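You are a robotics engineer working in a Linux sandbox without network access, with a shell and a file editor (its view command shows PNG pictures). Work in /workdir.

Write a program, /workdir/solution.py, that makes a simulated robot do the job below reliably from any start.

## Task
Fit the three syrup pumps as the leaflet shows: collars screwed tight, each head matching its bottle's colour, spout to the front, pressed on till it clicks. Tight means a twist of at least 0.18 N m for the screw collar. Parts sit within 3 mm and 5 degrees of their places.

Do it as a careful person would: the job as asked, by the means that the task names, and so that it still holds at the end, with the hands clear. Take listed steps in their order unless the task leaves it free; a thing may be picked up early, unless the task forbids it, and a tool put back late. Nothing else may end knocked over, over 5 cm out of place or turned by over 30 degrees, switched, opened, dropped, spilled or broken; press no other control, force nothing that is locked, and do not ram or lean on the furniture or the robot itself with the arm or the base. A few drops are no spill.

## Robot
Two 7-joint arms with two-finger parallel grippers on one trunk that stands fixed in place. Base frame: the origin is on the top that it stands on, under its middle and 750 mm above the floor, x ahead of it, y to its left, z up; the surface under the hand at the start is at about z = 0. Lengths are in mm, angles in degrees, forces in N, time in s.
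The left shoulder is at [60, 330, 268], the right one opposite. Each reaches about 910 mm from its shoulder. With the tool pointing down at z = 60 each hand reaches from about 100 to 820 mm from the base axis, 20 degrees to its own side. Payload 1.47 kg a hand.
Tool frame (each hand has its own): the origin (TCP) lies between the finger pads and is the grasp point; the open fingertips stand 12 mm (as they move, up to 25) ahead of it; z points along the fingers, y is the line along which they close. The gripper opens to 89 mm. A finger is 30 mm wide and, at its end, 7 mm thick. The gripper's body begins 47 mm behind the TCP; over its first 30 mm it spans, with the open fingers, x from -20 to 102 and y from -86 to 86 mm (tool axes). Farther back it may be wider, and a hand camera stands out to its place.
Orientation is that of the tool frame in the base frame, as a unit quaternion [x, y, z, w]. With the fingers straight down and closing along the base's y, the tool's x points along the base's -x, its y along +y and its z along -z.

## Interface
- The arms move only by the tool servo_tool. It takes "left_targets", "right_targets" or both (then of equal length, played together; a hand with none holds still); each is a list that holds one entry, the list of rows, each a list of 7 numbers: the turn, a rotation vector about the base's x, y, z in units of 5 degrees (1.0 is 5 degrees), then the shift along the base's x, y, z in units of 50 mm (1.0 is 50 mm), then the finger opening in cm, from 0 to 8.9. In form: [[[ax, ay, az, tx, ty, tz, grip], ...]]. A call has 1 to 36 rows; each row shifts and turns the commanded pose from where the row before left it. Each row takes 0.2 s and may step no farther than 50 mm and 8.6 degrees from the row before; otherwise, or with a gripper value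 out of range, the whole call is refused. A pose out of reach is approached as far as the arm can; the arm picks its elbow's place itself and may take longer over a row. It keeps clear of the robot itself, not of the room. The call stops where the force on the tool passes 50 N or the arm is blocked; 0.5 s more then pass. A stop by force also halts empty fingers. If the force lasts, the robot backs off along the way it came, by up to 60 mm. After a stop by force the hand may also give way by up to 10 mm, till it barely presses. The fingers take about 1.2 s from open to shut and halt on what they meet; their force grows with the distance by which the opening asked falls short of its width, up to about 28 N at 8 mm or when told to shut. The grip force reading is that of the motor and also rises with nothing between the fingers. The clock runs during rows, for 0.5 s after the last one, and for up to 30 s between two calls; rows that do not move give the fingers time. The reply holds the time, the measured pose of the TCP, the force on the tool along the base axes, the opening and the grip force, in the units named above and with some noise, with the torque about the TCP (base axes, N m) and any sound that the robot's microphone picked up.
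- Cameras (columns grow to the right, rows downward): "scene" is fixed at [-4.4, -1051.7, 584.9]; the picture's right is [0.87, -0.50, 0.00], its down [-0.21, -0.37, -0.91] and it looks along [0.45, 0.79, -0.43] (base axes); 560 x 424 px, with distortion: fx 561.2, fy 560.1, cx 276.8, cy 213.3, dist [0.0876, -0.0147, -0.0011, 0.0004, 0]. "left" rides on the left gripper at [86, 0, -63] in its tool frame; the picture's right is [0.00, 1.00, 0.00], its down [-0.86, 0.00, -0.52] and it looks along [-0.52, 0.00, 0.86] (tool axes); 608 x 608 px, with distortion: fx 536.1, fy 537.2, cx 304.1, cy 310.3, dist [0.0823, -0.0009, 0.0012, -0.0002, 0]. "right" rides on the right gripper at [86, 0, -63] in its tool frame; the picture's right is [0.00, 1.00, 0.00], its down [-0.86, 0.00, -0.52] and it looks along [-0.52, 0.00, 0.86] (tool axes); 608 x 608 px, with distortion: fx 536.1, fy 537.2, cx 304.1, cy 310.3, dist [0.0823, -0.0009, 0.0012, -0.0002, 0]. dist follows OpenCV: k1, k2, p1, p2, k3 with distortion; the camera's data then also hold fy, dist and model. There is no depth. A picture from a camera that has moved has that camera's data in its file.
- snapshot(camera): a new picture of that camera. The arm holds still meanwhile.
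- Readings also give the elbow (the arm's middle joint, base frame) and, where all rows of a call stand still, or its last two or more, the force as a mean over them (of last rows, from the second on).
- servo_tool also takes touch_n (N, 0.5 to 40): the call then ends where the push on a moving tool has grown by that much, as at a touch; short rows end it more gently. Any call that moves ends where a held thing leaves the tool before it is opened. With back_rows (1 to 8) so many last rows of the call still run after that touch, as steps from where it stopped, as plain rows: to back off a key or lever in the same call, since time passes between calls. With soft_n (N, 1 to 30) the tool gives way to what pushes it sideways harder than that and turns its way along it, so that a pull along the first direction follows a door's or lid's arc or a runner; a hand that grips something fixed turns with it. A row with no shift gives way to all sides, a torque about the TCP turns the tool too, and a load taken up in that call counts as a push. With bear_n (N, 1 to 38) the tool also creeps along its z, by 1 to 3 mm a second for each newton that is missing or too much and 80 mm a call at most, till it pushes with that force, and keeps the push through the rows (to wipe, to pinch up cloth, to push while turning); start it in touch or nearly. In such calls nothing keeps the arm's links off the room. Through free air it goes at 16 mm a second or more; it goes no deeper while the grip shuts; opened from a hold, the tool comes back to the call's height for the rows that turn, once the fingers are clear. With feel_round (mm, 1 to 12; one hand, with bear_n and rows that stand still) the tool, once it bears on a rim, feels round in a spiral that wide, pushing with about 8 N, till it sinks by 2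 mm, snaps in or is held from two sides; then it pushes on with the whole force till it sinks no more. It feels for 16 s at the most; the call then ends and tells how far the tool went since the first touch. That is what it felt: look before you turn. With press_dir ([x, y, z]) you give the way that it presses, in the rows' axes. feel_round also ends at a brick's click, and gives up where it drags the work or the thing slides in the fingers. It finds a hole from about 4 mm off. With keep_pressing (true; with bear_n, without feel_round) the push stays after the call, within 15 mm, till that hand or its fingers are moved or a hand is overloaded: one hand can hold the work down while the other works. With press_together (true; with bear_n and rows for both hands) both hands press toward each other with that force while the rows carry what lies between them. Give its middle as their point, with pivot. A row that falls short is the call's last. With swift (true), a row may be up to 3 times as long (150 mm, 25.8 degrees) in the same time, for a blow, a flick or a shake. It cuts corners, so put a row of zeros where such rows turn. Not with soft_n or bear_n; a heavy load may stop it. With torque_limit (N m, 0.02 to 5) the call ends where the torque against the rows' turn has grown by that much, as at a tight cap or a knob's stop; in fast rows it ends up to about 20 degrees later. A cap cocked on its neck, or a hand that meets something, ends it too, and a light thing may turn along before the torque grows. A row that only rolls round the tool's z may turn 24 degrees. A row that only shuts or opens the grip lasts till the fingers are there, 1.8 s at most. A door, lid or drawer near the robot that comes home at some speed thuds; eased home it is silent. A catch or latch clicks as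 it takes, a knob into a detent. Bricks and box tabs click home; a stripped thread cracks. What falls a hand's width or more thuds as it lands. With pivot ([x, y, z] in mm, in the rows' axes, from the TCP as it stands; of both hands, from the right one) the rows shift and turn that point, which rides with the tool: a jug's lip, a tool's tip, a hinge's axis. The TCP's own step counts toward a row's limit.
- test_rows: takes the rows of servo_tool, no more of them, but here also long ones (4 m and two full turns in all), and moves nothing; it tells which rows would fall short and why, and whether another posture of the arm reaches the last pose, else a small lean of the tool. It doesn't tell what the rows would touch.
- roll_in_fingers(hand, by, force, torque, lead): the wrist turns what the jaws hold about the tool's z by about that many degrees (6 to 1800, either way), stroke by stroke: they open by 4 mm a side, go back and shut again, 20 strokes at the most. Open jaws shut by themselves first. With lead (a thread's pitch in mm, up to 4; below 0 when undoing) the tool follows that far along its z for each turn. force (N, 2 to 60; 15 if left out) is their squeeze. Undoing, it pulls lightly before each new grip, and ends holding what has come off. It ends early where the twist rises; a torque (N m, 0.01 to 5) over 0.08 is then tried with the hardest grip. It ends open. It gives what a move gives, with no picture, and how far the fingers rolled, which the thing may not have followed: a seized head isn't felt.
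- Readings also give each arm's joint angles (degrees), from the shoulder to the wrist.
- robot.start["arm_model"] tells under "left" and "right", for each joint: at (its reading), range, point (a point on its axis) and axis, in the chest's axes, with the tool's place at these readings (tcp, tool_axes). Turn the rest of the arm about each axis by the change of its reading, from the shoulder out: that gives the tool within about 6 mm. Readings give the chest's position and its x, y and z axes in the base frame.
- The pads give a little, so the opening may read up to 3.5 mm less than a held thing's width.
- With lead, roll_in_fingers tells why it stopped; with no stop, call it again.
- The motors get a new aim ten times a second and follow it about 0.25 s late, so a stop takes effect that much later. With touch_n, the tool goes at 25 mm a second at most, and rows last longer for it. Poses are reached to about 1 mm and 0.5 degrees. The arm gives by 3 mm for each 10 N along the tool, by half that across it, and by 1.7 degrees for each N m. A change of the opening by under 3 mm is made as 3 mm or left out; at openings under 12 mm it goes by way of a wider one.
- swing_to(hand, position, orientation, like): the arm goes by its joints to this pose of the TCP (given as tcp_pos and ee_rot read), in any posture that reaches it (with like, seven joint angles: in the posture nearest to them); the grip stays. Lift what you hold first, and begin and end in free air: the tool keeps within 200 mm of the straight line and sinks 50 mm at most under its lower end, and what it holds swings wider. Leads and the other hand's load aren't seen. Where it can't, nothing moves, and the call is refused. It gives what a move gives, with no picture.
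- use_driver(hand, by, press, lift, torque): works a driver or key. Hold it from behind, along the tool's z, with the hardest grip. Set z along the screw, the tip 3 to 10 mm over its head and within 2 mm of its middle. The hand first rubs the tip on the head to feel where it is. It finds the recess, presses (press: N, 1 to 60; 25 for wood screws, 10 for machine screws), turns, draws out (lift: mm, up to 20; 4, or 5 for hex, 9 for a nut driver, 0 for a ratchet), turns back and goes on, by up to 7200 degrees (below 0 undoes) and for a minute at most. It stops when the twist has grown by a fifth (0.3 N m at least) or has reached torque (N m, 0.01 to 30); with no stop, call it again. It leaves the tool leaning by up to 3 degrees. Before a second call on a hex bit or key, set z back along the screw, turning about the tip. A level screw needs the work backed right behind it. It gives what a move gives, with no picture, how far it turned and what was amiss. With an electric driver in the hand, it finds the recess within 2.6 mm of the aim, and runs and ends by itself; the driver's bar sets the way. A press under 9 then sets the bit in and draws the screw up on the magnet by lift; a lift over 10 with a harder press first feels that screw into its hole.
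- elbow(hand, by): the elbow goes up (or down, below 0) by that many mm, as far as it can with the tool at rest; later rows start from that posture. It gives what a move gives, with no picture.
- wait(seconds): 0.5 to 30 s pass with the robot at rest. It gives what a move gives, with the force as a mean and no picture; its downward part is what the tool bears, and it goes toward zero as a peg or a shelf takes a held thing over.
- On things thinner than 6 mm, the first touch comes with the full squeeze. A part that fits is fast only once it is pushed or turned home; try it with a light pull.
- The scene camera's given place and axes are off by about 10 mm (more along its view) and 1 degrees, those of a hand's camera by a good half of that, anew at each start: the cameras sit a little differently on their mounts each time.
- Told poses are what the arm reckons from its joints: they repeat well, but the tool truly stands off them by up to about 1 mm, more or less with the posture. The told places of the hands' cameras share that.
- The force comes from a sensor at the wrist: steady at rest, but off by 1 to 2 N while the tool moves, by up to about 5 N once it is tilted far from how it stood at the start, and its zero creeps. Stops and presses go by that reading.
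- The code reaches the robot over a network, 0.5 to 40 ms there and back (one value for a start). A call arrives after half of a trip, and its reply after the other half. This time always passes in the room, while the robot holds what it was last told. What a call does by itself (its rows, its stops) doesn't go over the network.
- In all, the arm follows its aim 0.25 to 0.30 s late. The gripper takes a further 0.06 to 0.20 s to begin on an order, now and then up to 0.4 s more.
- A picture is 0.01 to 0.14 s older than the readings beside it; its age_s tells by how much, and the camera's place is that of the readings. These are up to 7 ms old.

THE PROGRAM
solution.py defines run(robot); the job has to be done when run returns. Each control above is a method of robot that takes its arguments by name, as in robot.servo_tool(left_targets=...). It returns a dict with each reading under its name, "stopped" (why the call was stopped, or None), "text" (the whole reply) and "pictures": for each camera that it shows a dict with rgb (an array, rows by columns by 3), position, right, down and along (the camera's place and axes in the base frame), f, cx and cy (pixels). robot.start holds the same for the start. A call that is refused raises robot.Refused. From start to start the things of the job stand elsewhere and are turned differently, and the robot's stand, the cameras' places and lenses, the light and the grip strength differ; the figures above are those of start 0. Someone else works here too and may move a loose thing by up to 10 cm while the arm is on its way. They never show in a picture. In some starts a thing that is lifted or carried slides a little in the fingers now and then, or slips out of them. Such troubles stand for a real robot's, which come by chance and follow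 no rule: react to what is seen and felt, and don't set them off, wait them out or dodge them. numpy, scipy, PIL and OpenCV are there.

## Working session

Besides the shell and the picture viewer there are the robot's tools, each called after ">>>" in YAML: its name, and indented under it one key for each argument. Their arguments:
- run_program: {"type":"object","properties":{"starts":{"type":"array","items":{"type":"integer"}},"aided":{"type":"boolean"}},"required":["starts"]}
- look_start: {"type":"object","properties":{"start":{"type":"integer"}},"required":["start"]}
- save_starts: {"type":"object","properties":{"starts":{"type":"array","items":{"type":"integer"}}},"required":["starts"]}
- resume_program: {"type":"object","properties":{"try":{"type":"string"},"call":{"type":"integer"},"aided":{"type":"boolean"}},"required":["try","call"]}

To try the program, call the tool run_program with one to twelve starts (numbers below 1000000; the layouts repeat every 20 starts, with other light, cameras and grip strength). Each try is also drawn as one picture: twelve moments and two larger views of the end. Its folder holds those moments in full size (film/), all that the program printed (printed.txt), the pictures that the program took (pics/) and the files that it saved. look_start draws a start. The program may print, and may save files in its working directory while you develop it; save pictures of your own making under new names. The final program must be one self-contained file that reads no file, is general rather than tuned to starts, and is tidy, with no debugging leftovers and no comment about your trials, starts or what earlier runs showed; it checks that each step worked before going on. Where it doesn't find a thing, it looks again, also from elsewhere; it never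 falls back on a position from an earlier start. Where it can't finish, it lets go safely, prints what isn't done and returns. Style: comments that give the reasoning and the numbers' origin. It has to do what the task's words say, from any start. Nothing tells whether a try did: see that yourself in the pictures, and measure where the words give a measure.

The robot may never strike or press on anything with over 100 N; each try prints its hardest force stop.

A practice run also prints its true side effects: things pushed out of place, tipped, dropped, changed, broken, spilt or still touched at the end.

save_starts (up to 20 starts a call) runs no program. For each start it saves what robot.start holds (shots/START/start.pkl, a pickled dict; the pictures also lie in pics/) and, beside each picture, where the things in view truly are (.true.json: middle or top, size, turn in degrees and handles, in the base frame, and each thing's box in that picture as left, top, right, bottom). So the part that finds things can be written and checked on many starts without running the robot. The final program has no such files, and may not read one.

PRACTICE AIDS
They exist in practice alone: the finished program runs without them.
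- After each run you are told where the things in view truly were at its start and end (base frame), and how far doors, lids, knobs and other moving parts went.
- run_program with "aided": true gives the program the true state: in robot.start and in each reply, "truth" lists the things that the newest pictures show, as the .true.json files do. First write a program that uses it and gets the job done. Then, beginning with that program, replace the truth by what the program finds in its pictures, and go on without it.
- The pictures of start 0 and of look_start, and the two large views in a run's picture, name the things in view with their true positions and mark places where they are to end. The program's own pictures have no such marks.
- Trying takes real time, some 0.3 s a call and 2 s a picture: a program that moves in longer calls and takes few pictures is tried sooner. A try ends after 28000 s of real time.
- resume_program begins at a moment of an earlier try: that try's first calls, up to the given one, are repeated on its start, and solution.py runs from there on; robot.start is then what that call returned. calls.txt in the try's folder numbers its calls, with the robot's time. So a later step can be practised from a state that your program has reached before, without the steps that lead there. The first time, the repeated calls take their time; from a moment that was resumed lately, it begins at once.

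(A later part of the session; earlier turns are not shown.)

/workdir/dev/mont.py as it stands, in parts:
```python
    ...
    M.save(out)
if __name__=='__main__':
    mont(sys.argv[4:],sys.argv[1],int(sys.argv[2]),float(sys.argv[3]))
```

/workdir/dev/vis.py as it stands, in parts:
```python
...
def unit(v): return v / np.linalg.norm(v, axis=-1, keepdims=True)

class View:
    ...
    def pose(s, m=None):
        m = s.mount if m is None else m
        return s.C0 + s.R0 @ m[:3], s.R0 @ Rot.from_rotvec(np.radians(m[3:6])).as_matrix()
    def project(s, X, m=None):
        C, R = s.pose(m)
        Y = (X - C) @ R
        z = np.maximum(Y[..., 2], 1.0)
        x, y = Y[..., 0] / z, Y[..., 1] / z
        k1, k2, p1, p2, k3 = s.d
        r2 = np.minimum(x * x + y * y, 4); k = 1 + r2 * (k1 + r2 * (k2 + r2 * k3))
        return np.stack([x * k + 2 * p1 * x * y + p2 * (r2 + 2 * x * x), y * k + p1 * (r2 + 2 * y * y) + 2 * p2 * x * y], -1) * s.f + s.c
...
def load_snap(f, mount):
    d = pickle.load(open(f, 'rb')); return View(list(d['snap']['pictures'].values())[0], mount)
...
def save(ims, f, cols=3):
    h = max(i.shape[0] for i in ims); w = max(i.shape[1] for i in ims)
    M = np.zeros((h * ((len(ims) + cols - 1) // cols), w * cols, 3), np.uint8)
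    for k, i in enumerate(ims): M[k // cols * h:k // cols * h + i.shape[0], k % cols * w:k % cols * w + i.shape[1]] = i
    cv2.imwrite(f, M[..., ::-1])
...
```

```bash
cd /workdir; D=$(ls -d runs/* | tail -1); echo $D; cat $D/printed.txt | cut -c1-220 | head -24
```

```text
runs/011_start8
wait       234.9 [379.9 -99.9 228. ] lean [ 0.11 -0.34] F [0.0, 0.3, -0.1] M [-0.04, -0.01, 0.0] w 27.7 27.9 None 
[([380.0, -100.0, 105.0], -90.0, 0), ([380.0, -100.0, 140.0], -7.0, 0), ([361.0, -100.0, 206.0], -90.0, 1)]
touch      238.2 [380.5 -99.6 217.3] lean [ 0.23 -0.34] F [0.2, 0.0, 0.3] M [-0.02, -0.01, 0.0] w 27.7 27.5 stopped in row 14 (right hand): the force on the tool changed by as much as was asked; the commanded pose now li
[([380.0, -100.0, 105.0], -90.0, 0), ([380.0, -100.0, 140.0], -7.0, 0), ([361.0, -100.0, 195.0], -89.0, 1)]
push       239.7 [380.5 -99.6 217.3] lean [ 0.11 -0.34] F [-0.4, -0.8, 2.5] M [-0.03, 0.04, 0.0] w 27.7 27.3 None 
push       241.1 [380.5 -99.5 217. ] lean [ 0.11 -0.34] F [-0.9, -1.2, 4.0] M [-0.05, 0.05, -0.01] w 27.7 27.4 None 
push       242.5 [380.4 -99.6 216.6] lean [ 0.23 -0.11] F [-0.3, 0.1, 5.2] M [0.0, -0.01, -0.01] w 27.7 28.3 None 
push       243.9 [380.4 -99.6 216.1] lean [ 0.23 -0.11] F [-0.6, -0.2, 7.0] M [-0.02, 0.0, 0.0] w 27.7 28.0 None 
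[([380.0, -100.0, 105.0], -90.0, 0), ([380.0, -100.0, 140.0], -7.0, 0), ([361.0, -100.0, 194.0], -89.0, 1)]
push       245.3 [380.5 -99.7 215.9] lean [ 0.23 -0.11] F [-0.8, -0.4, 7.8] M [-0.04, 0.01, -0.01] w 27.7 28.3 None 
push       246.7 [380.6 -99.6 213.7] lean [ 0.23 -0.11] F [-0.4, -0.2, 7.0] M [-0.04, 0.04, 0.0] w 27.7 27.9 None 
push       248.1 [380.6 -99.6 213.7] lean [ 0.23 -0.11] F [-1.0, -0.8, 8.6] M [-0.03, 0.04, 0.0] w 27.7 27.4 None 
push       249.5 [380.6 -99.5 213.3] lean [ 0.23 -0.23] F [-1.9, -1.5, 10.9] M [-0.09, 0.06, -0.01] w 27.7 27.8 None 
[([380.0, -100.0, 105.0], -90.0, 0), ([380.0, -100.0, 140.0], -7.0, 0), ([362.0, -100.0, 191.0], -89.0, 1)]
push       250.9 [380.2 -99.7 212.9] lean [ 0.34 -0.12] F [-0.3, -2.1, 13.2] M [-0.1, -0.01, -0.01] w 27.7 28.1 None 
push       252.3 [380.1 -99.8 212.7] lean [0.57 0.23] F [-0.5, -2.2, 13.7] M [-0.14, 0.0, 0.0] w 27.7 27.6 None 
push       253.7 [380.2 -99.9 212.5] lean [0.46 0.34] F [-2.3, -1.8, 15.4] M [-0.11, 0.08, 0.01] w 27.7 27.9 None 
push       255.1 [380.3 -99.9 212.1] lean [0.69 0.34] F [-0.2, -1.4, 16.3] M [-0.11, 0.01, 0.0] w 27.7 27.6 None 
[([380.0, -100.0, 105.0], -90.0, 0), ([380.0, -100.0, 140.0], -7.0, 0), ([361.0, -100.0, 190.0], -90.0, 1)]
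push       256.6 [380.3 -99.9 212. ] lean [0.69 0.34] F [-0.7, -2.2, 18.9] M [-0.14, 0.03, -0.01] w 27.7 27.9 None 
push       258.0 [380.4 -99.9 211.6] lean [0.57 0.34] F [-2.6, -1.9, 20.4] M [-0.12, 0.12, 0.0] w 27.7 27.3 None 
push       259.4 [380.5 -99.8 211.4] lean [0.57 0.34] F [-2.2, -3.6, 23.0] M [-0.19, 0.09, -0.01] w 27.7 28.6 None 
push       260.8 [ 380.2 -100.1  207.5] lean [0.8  0.46] F [1.3, 0.0, 16.5] M [-0.07, -0.02, -0.01] w 27.7 27.7 None {'heard': 'snap'}
[([380.0, -100.0, 105.0], -90.0, 0), ([380.0, -100.0, 140.0], -7.0, 0), ([362.0, -100.0, 186.0], -90.0, 1)]
```

```bash
cd /workdir/dev; cat > t3.py <<'EOF'
from vis import *
def side(f,c,z0,z1,w=20,s=10,m=np.zeros(6),t=None,gain=1.5,tick=5):
    v=load_snap(f,m); C=v.pose()[0]; d=np.array([*c,0])-C; d[2]=0; t=unit(np.cross(d,[0,0,1])) if t is None else np.array(t)
    a,z=np.meshgrid(np.arange(-w,w,1/s),np.arange(z1,z0,-1/s)); X=np.array([*c,0])+a[...,None]*t+z[...,None]*[0,0,1]
    uv=v.project(X).astype(np.float32); im=cv2.remap(v.rgb,uv[...,0],uv[...,1],cv2.INTER_CUBIC); im=np.clip(im*gain,0,255).astype(np.uint8)
    for k in range(int(z0),int(z1)):
        y=int((z1-k)*s)
        if k%tick==0:
            cv2.putText(im,str(k),(2,y+4),0,.4,(255,255,0))
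            for x in range(-w,w,tick): cv2.circle(im,(int((x+w)*s),y),2 if x==0 else 1,(255,0,0),-1)
    return im
if __name__=='__main__':
    a=side('../runs/009_start8/snap_h_side2.pkl',[381,-99],120,210,w=60,t=[-1,0,0],gain=2.0)
    b=side('../runs/005_start0/snap_g_side.pkl',[280.3,-341.2],290,470,w=120,s=3.5,t=[-1,0,0],gain=2.0,tick=10)
    th=np.radians(-67.4)
    c=side('../runs/005_start0/snap_g_89.pkl',[280.2,-339.6],290,470,w=100,s=3.5,t=[-np.sin(th),np.cos(th),0],gain=2.5,tick=10)
    d=side('../runs/005_start0/snap_g_50.pkl',[280.2,-339.6],290,470,w=100,s=3.5,t=[-np.sin(th),np.cos(th),0],gain=2.5,tick=10)
    save([a],'m.png',1); save([b,c,d],'m2.png',2)
EOF
python3 t3.py
```

```text
(no output)
```

View /workdir/dev/m.png

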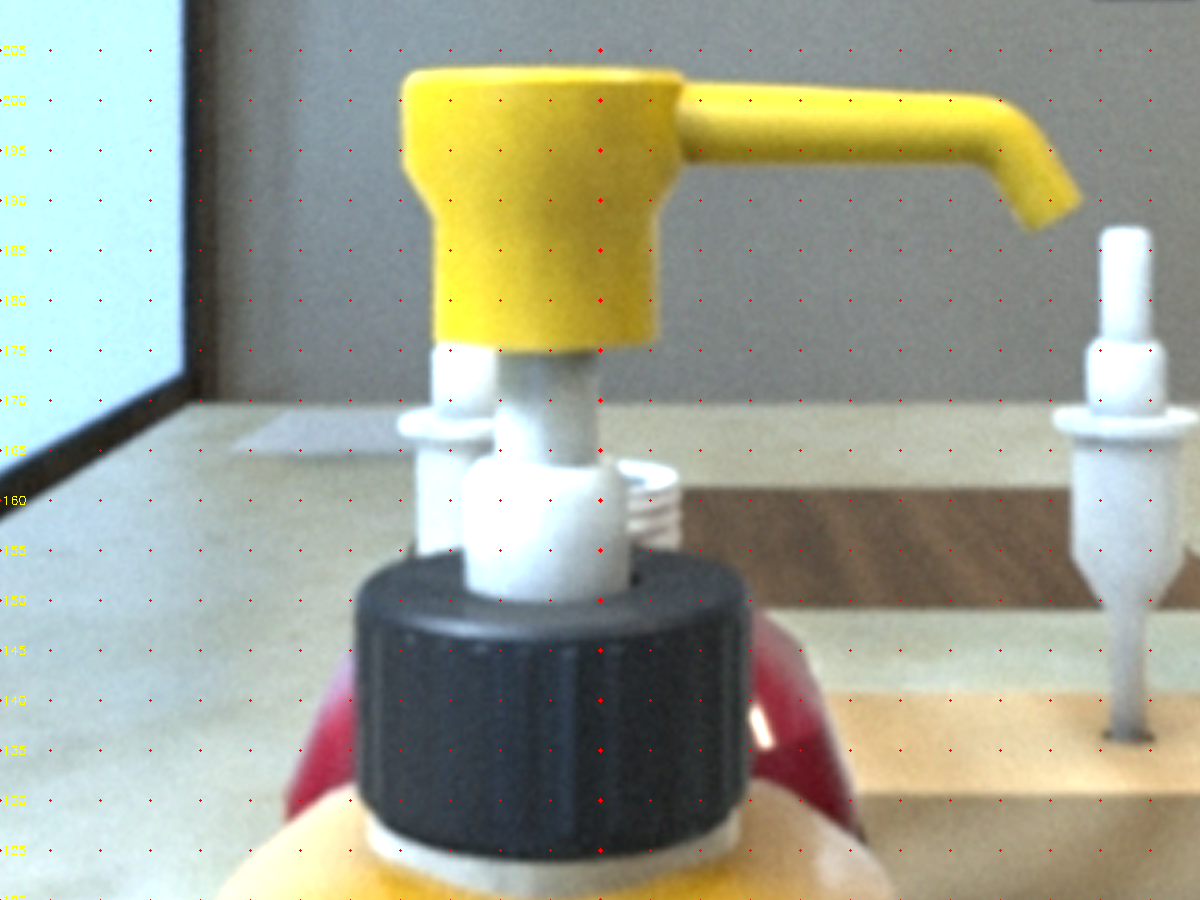

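View /workdir/dev/m2.png

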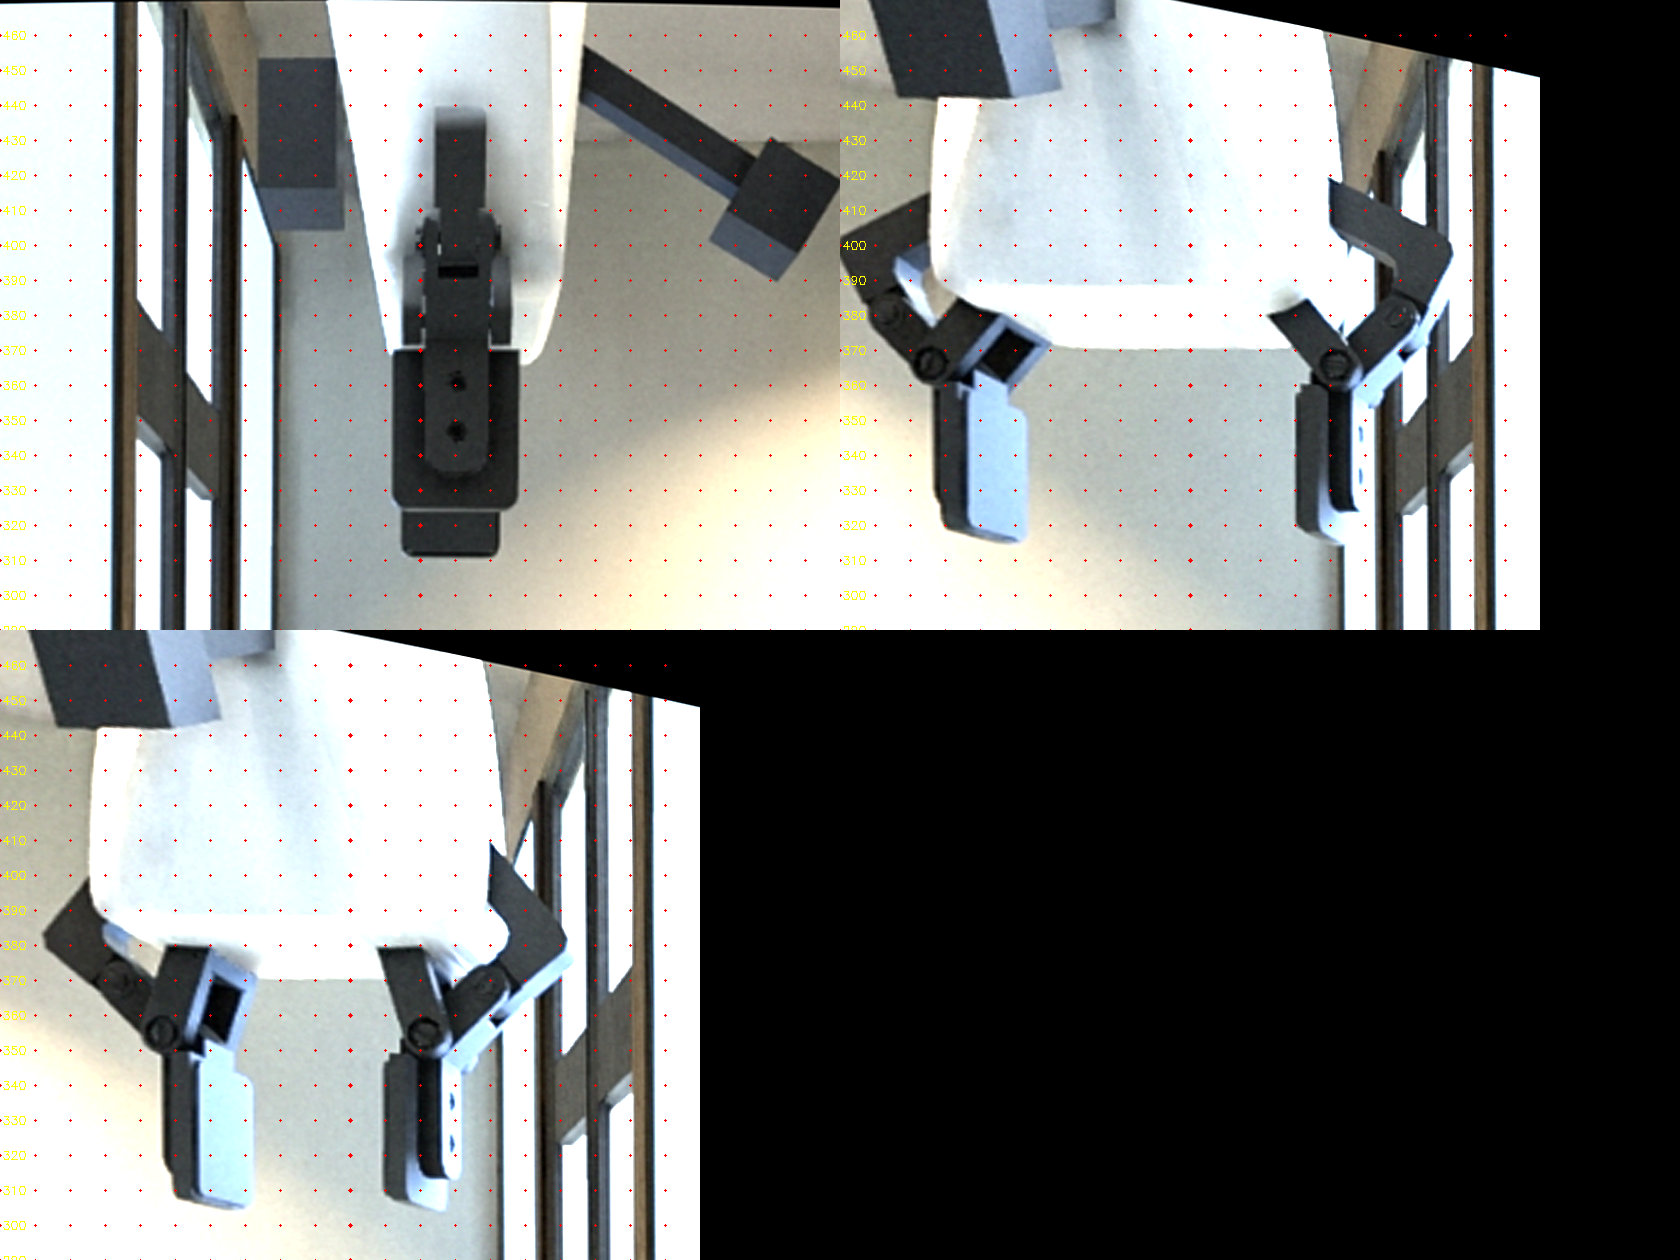

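```bash
cd /workdir; ls; ls dev runs; cat dev/base.py; cat dev/vis.py
```

```text
dev
pics
runs
shots
solution.py
start0
dev:
base.py
leaf.png
m.png
m004.npy
m2.png
mont.py
rights.png
scenes0.png
scenes1.png
t1.py
t2.py
t3.py
vis.py

runs:
002_start4
003_start0
004_start0
005_start0
006_start0
007_start8
008_start8
009_start8
010_start8
011_start8
import pickle
import numpy as np
from scipy.spatial.transform import Rotation as Rot

def down(yaw, tilt=0.0):
    """tool pointing down, camera looking toward azimuth yaw; tilt>0 leans the fingers toward that azimuth"""
    return Rot.from_euler('z', yaw, degrees=True) * Rot.from_euler('y', 180 - tilt, degrees=True)

class Arm:
    def __init__(s, robot, side):
        s.r, s.side = robot, side
        s.last = robot.start
        s.grip = min(89, robot.start[side + '_gripper_width'])
        s.n = 0
    @property
    def p(s): return np.array(s.last[s.side + '_tcp_pos'], float)
    @property
    def R(s): return Rot.from_quat(s.last[s.side + '_ee_rot'])
    def rows(s, rows, **kw):
        s.last = s.r.servo_tool(**{s.side + '_targets': [[list(map(float, r)) for r in rows]]}, **kw)
        return s.last
    def go(s, p, R=None, step=40, astep=8, **kw):
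        R = s.R if R is None else R
        d = np.array(p, float) - s.p
        w = np.degrees((R * s.R.inv()).as_rotvec())
        n = int(max(1, np.ceil(np.linalg.norm(d) / step), np.ceil(np.linalg.norm(w) / astep)))
        rows = [[*(w / n / 5), *(d / n / 50), s.grip / 10]] * n
        for i in range(0, n, 36):
            r = s.rows(rows[i:i + 36], **kw)
            if r['stopped']: print('STOP', r['stopped']); break
        return r
    def setgrip(s, w, n=1):
        s.grip = w
        return s.rows([[0] * 6 + [w / 10]] * n)
    def snap(s, cam=None, name=None):
        cam = cam or s.side
        r = s.r.snapshot(camera=cam)
        s.n += 1
        pickle.dump({'snap': r, 'last': s.last}, open(f'snap_{name or s.side + str(s.n)}.pkl', 'wb'))
        return r
    def look(s, target, dist, yaw, elev=59, **kw):
        R = down(yaw, 58.8 - elev)
        along = R.apply([-0.5188, 0, 0.8549])
        cam = np.array(target, float) - along * dist
        r = s.go(cam - R.apply([86, 0, -63]), R)
        return r

class Kin:
    def __init__(s, robot_start, side):
        m = robot_start['arm_model'][side]
        s.at = np.array(m['at']); s.pt = np.array(m['point']) + robot_start['chest position']; s.ax = np.array(m['axis'])
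        s.ax /= np.linalg.norm(s.ax, axis=1)[:, None]
        s.tcp = np.array(m['tcp']) + robot_start['chest position']; s.R0 = Rot.from_matrix(np.array(m['tool_axes']).T)
        s.rng = np.array(m['range'])
    def fk(s, q):
        R, t = np.eye(3), np.zeros(3); P = []; A = []
        for i in range(7):
            p = R @ s.pt[i] + t; a = R @ s.ax[i]; P.append(p); A.append(a)
            Ri = Rot.from_rotvec(a * np.radians(q[i] - s.at[i])).as_matrix()
            R = Ri @ R; t = Ri @ (t - p) + p
        return R @ s.tcp + t, Rot.from_matrix(R) * s.R0, np.array(P), np.array(A)
    def ik(s, p, R, q0, qn=None):
        q = np.array(q0, float); qn = q.copy() if qn is None else np.array(qn, float)
        for it in range(100):
            t, Rq, P, A = s.fk(q)
            e = np.r_[(p - t) / 300, (R * Rq.inv()).as_rotvec()]
            J = np.vstack([np.cross(A, t - P).T / 300, A.T])
            Jp = J.T @ np.linalg.inv(J @ J.T + 1e-4 * np.eye(6))
            w = np.array([0, 0, 1, 0, 0.3, 0, 0])
            dq = np.degrees(Jp @ e) + (np.eye(7) - Jp @ J) @ (w * (qn - q)) * 0.5
            q += dq * min(1, 20 / max(1e-9, np.abs(dq).max()))
            if np.abs(dq).max() < 0.02: break
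        return q, np.linalg.norm(e)

np.set_printoptions(precision=2, suppress=True, linewidth=200)
def tip(w): return 12 + np.sqrt(55**2 - (w / 2 - 8.94)**2) - 42.04
def pr(a, tag):
    r = a.last; s = a.side
    extra = {k: v for k, v in r.items() if not k.startswith(('left', 'right', 'chest')) and k not in ('text', 'clock', 'stopped', 'truth', 'pictures')}
    print(f'{tag:10s}', r['clock'], a.p, 'lean', np.degrees(a.R.apply([0, 0, 1])[:2]), 'F', r[s + '_contact_force'], 'M', r[s + '_moment'], 'w', r[s + '_gripper_width'], r[s + '_grip_force'], r['stopped'], extra or '')
def exact(a, p, R, n=4):
    for i in range(n):
        a.go(p, R); a.rows([[0] * 6 + [a.grip / 10]])
        if np.linalg.norm(a.p - p) < 0.35 and np.degrees((a.R * R.inv()).magnitude()) < 0.25: break
    return i + 1
def home(robot, A, p, yaw):
    K = Kin(robot.start, A.side)
    q, e = K.ik(np.array(p), down(yaw), [0, -20, 0, 90, 0, 90, 0])
    A.last = robot.swing_to(hand=A.side, position=list(map(float, p)), orientation=list(map(float, down(yaw).as_quat())), like=list(map(float, q)))
import pickle, json, glob
import numpy as np, cv2
from scipy.spatial.transform import Rotation as Rot
from scipy.optimize import least_squares
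from scipy.ndimage import map_coordinates

def unit(v): return v / np.linalg.norm(v, axis=-1, keepdims=True)

class View:
    def __init__(s, pic, mount):
        s.rgb = pic['rgb']; s.mount = mount
        s.img = cv2.GaussianBlur(s.rgb.astype(np.float32), (0, 0), 0.7)
        s.C0 = np.array(pic['position'], float)
        s.R0 = Rot.from_matrix(np.array([pic['right'], pic['down'], pic['along']]).T).as_matrix()
        s.f = np.array([pic['f'], pic['fy']]); s.c = np.array([pic['cx'], pic['cy']]); s.d = np.array(pic['dist'], float)
    def pose(s, m=None):
        m = s.mount if m is None else m
        return s.C0 + s.R0 @ m[:3], s.R0 @ Rot.from_rotvec(np.radians(m[3:6])).as_matrix()
    def project(s, X, m=None):
        C, R = s.pose(m)
        Y = (X - C) @ R
        z = np.maximum(Y[..., 2], 1.0)
        x, y = Y[..., 0] / z, Y[..., 1] / z
        k1, k2, p1, p2, k3 = s.d
        r2 = np.minimum(x * x + y * y, 4); k = 1 + r2 * (k1 + r2 * (k2 + r2 * k3))
        return np.stack([x * k + 2 * p1 * x * y + p2 * (r2 + 2 * x * x), y * k + p1 * (r2 + 2 * y * y) + 2 * p2 * x * y], -1) * s.f + s.c
    def ray(s, uv):
        K = np.array([[s.f[0], 0, s.c[0]], [0, s.f[1], s.c[1]], [0, 0, 1]])
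        x = cv2.undistortPoints(np.array(uv, float).reshape(-1, 1, 2), K, s.d).reshape(-1, 2)
        return unit(np.c_[x, np.ones(len(x))]) @ s.pose()[1].T
    def hit(s, uv, z):
        C = s.pose()[0]; d = s.ray(uv)
        return C + d * ((z - C[2]) / d[:, 2])[:, None]
    def sample(s, uv):
        sh = uv.shape[:-1]
        return np.stack([map_coordinates(s.img[..., c], [uv[..., 1].ravel(), uv[..., 0].ravel()], order=1, mode='nearest') for c in range(3)], -1).reshape(*sh, 3)

def load_snap(f, mount):
    d = pickle.load(open(f, 'rb')); return View(list(d['snap']['pictures'].values())[0], mount)
def load_png(f, mount):
    from PIL import Image
    p = json.load(open(f[:-4] + '.json')); p['rgb'] = np.array(Image.open(f).convert('RGB')); return View(p, mount)
def draw(v, curves, box=None, zoom=4, gain=1.0):
    if box is None:
        a = np.vstack([c for c, _ in curves]); lo = a.min(0) - 10; hi = a.max(0) + 10; c = (lo + hi) / 2; h = (hi - lo).max() / 2
        zoom = 600 / (2 * h); box = (c[0] - h, c[1] - h, c[0] + h, c[1] + h)
    M = np.array([[zoom, 0, -box[0] * zoom], [0, zoom, -box[1] * zoom]])
    im = cv2.warpAffine(np.clip(v.rgb * gain, 0, 255).astype(np.uint8), M, (int(round((box[2] - box[0]) * zoom)), int(round((box[3] - box[1]) * zoom))), flags=cv2.INTER_CUBIC)
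    for c, col in curves:
        for p in (c - box[:2]) * zoom: cv2.circle(im, (int(p[0] * 16), int(p[1] * 16)), 16, col, -1, cv2.LINE_AA, 4)
    return im
def save(ims, f, cols=3):
    h = max(i.shape[0] for i in ims); w = max(i.shape[1] for i in ims)
    M = np.zeros((h * ((len(ims) + cols - 1) // cols), w * cols, 3), np.uint8)
    for k, i in enumerate(ims): M[k // cols * h:k // cols * h + i.shape[0], k % cols * w:k % cols * w + i.shape[1]] = i
    cv2.imwrite(f, M[..., ::-1])
def ring(c, r, n=72):
    a = np.arange(n) * 2 * np.pi / n
    return np.array(c) + r * np.c_[np.cos(a), np.sin(a), 0 * a]
```

```bash
cd /workdir; cat dev/t1.py; cat dev/t3.py; cat dev/mont.py; cat shots/0/pics/000_scene.true.json | head -150
```

```text
from vis import *
np.set_printoptions(precision=2,suppress=True,linewidth=200)
m=np.zeros(6)
names='over1 over2 over3 head1 head2 col1 col2 neck1 neck2 neck3 pump1 pump2 pump3'.split()
V={n:load_snap(f'../runs/004_start0/snap_{n}.pkl',m) for n in names}
u=np.array([np.cos(np.radians(-100)),np.sin(np.radians(-100)),0])
P={'c0':([246,-70,28],8.75),'c1':([247,-150,28],8.75),'c2':([261,-277,28],8.75),
 'ng':(np.array([373,-121,143])+93*u,12.3),'ny':([373,-121,143],12.3),'nr':(np.array([373,-121,143])-93*u,12.3)}
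def fitring(v,c,r,reach,sign=1):
    c=np.array(c,float)
    # brute-force the image shift first
    X=ring(c,r); uv=v.project(X); cen=v.project(c); n=unit(uv-cen)
    if uv.min()<5 or uv.max()>603 or np.any((uv[:,1]>440)&(np.abs(uv[:,0]-325)>215)): return None
    g=np.arange(-reach,reach+1); S=np.stack(np.meshgrid(g,g),-1).reshape(-1,1,2)
    sc=(sign*(v.sample(uv+S+1.5*n)-v.sample(uv+S-1.5*n)).sum(-1)).clip(-40,40).mean(1)
    c=v.hit(cen+S[sc.argmax(),0],c[2])[0]
    for it in range(4):
        X=ring(c,r); uv=v.project(X); t=np.roll(uv,-1,0)-np.roll(uv,1,0); n=unit(np.c_[t[:,1],-t[:,0]]); n*=np.sign(((uv-uv.mean(0))*n).sum(1))[:,None]
        s=np.arange(-3,3.01,.25); pr=v.sample(uv[:,None]+s[None,:,None]*n[:,None]).sum(-1)
        g=sign*np.gradient(pr,axis=1); g=cv2.GaussianBlur(g,(7,1),1.5); k=g[:,1:-1].argmax(1)+1; i=np.arange(len(k))
        off=s[k]+.25*np.clip((g[i,k-1]-g[i,k+1])/(2*(g[i,k-1]-2*g[i,k]+g[i,k+1])-1e-9),-1,1); E=uv+off[:,None]*n
        f=lambda x:((v.project(ring([x[0],x[1],c[2]],x[2]))-E)*n).sum(1)
        r_=least_squares(f,[c[0],c[1],r],loss='cauchy',f_scale=.3); c[:2]=r_.x[:2]; r=r_.x[2]
    return v.project(c),r,np.median(np.abs(r_.fun)),E
obs=[]
for rep in range(2):
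  obs=[]
  for n,v in V.items():
    for k,(c,r) in P.items():
        if n in('pump2','pump3','neck3') : continue
        o=fitring(v,c,r,25 if rep==0 else 4)
        if o is None or o[2]>.2: continue
        obs.append((n,k,o[0])); 
        if rep: print(n,k,o[0],round(o[1],2),round(o[2],2))
  keys=list(P)
  def f(x):
    r=[V[n].project(x[6+3*keys.index(k):][:3],x[:6])-uv for n,k,uv in obs]
    return np.r_[np.concatenate(r)/.4,x[:3]/5,x[3:6]/.6,(x[6:]-x0[6:])/np.tile([5,5,1],6)]
  if rep==0: x0=np.r_[m,np.concatenate([P[k][0] for k in keys])]
  r=least_squares(f,x0,loss='soft_l1'); m[:]=r.x[:6]; print(m,r.x[6:].reshape(-1,3)); print(np.sqrt(np.diag(np.linalg.inv(r.jac.T@r.jac)))[:6])
  for i,k in enumerate(keys): P[k]=(r.x[6+3*i:][:3],P[k][1])
for (n,k,uv),e in zip(obs,r.fun[:2*len(obs)].reshape(-1,2)*.4): print(n,k,e)
print(np.linalg.norm(P['ng'][0]-P['ny'][0]),np.linalg.norm(P['nr'][0]-P['ny'][0]))
np.save('m004.npy',m)
from vis import *
def side(f,c,z0,z1,w=20,s=10,m=np.zeros(6),t=None,gain=1.5,tick=5):
    v=load_snap(f,m); C=v.pose()[0]; d=np.array([*c,0])-C; d[2]=0; t=unit(np.cross(d,[0,0,1])) if t is None else np.array(t)
    a,z=np.meshgrid(np.arange(-w,w,1/s),np.arange(z1,z0,-1/s)); X=np.array([*c,0])+a[...,None]*t+z[...,None]*[0,0,1]
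    uv=v.project(X).astype(np.float32); im=cv2.remap(v.rgb,uv[...,0],uv[...,1],cv2.INTER_CUBIC); im=np.clip(im*gain,0,255).astype(np.uint8)
    for k in range(int(z0),int(z1)):
        y=int((z1-k)*s)
        if k%tick==0:
            cv2.putText(im,str(k),(2,y+4),0,.4,(255,255,0))
            for x in range(-w,w,tick): cv2.circle(im,(int((x+w)*s),y),2 if x==0 else 1,(255,0,0),-1)
    return im
if __name__=='__main__':
    a=side('../runs/009_start8/snap_h_side2.pkl',[381,-99],120,210,w=60,t=[-1,0,0],gain=2.0)
    b=side('../runs/005_start0/snap_g_side.pkl',[280.3,-341.2],290,470,w=120,s=3.5,t=[-1,0,0],gain=2.0,tick=10)
    th=np.radians(-67.4)
    c=side('../runs/005_start0/snap_g_89.pkl',[280.2,-339.6],290,470,w=100,s=3.5,t=[-np.sin(th),np.cos(th),0],gain=2.5,tick=10)
    d=side('../runs/005_start0/snap_g_50.pkl',[280.2,-339.6],290,470,w=100,s=3.5,t=[-np.sin(th),np.cos(th),0],gain=2.5,tick=10)
    save([a],'m.png',1); save([b,c,d],'m2.png',2)
import sys,pickle,glob
from PIL import Image,ImageDraw
def mont(files,out,cols=3,scale=1):
    ims=[]
    for f in files:
        if f.endswith('.pkl'):
            d=pickle.load(open(f,'rb')); p=list(d['snap']['pictures'].values())[0]; im=Image.fromarray(p['rgb'])
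        else: im=Image.open(f).convert('RGB')
        if scale!=1: im=im.resize((int(im.width*scale),int(im.height*scale)),Image.LANCZOS)
        ImageDraw.Draw(im).text((4,4),f.split('/')[-1],fill=(255,255,0)); ims.append(im)
    w=max(i.width for i in ims);h=max(i.height for i in ims)
    M=Image.new('RGB',(w*cols,h*((len(ims)+cols-1)//cols)))
    for i,im in enumerate(ims): M.paste(im,((i%cols)*w,(i//cols)*h))
    M.save(out)
if __name__=='__main__':
    mont(sys.argv[4:],sys.argv[1],int(sys.argv[2]),float(sys.argv[3]))
{"time_s": 0.0, "things": [{"name": "syrup rack", "centre": [373.0, -121.0, 76.0], "size": [284.0, 94.0, 135.0], "yaw": -100.0, "tilt": 0, "foot_top_z": [8.0, 143.0], "box": [171, 183, 249, 307]}, {"name": "syrup pump", "centre": [271.0, 80.0, 92.0], "size": [30.0, 30.0, 160.0], "yaw": -90.0, "tilt": 0, "foot_top_z": [12.0, 172.0], "box": [113, 165, 128, 214]}, {"name": "syrup pump", "centre": [341.0, 80.0, 92.0], "size": [30.0, 30.0, 160.0], "yaw": -90.0, "tilt": 0, "foot_top_z": [12.0, 172.0], "box": [146, 160, 161, 208]}, {"name": "syrup pump", "centre": [411.0, 81.0, 92.0], "size": [30.0, 30.0, 160.0], "yaw": -90.0, "tilt": 0, "foot_top_z": [12.0, 172.0], "box": [177, 155, 191, 192]}, {"name": "screw collar", "centre": [246.0, -70.0, 18.0], "size": [39.0, 39.0, 20.0], "yaw": -90.0, "tilt": 0, "foot_top_z": [8.0, 28.0], "box": [124, 256, 146, 275]}, {"name": "pump head", "centre": [333.0, -392.0, 21.0], "size": [28.0, 66.0, 26.0], "yaw": -50.0, "tilt": 0, "foot_top_z": [8.0, 34.0], "box": [240, 322, 263, 353]}, {"name": "screw collar", "centre": [247.0, -150.0, 18.0], "size": [39.0, 39.0, 20.0], "yaw": -90.0, "tilt": 0, "foot_top_z": [8.0, 28.0], "box": [138, 275, 160, 295]}, {"name": "pump head", "centre": [233.0, -364.0, 21.0], "size": [28.0, 66.0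, 26.0], "yaw": -125.0, "tilt": 0, "foot_top_z": [8.0, 34.0], "box": [162, 338, 205, 362]}, {"name": "screw collar", "centre": [261.0, -277.0, 18.0], "size": [39.0, 39.0, 20.0], "yaw": 38.0, "tilt": 0, "foot_top_z": [8.0, 28.0], "box": [168, 306, 193, 329]}, {"name": "pump head", "centre": [423.0, -390.0, 21.0], "size": [28.0, 66.0, 26.0], "yaw": -30.0, "tilt": 0, "foot_top_z": [8.0, 34.0], "box": [289, 306, 306, 335]}, {"name": "pump holder", "centre": [341.0, 81.0, 36.0], "size": [70.0, 210.0, 56.0], "yaw": -90.0, "tilt": 0, "foot_top_z": [8.0, 64.0], "box": [105, 196, 176, 246]}, {"name": "leaflet", "centre": [585.0, -470.0, 133.0], "size": [420.0, 193.0, 265.0], "yaw": -90.0, "tilt": 0, "foot_top_z": [0.0, 265.0], "box": [291, 141, 569, 432]}, {"name": "short blue board", "centre": [322.0, -150.0, 4.0], "size": [600.0, 300.0, 8.0], "yaw": -90.0, "tilt": 0, "foot_top_z": [0.0, 8.0], "box": [73, 227, 343, 412]}]}
```

```bash
cd /workdir; python3 dev/mont.py dev/m.png 3 1 runs/004_start0/snap_{over1,over2,over3,head1,col1,neck1}.pkl; python3 dev/mont.py dev/m2.png 3 1 runs/004_start0/snap_{pump1,neck3}.pkl runs/007_start8/snap_{p_hover,p_over,c_over}.pkl runs/008_start8/snap_h_over240.pkl
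```

```text
(no output)
```

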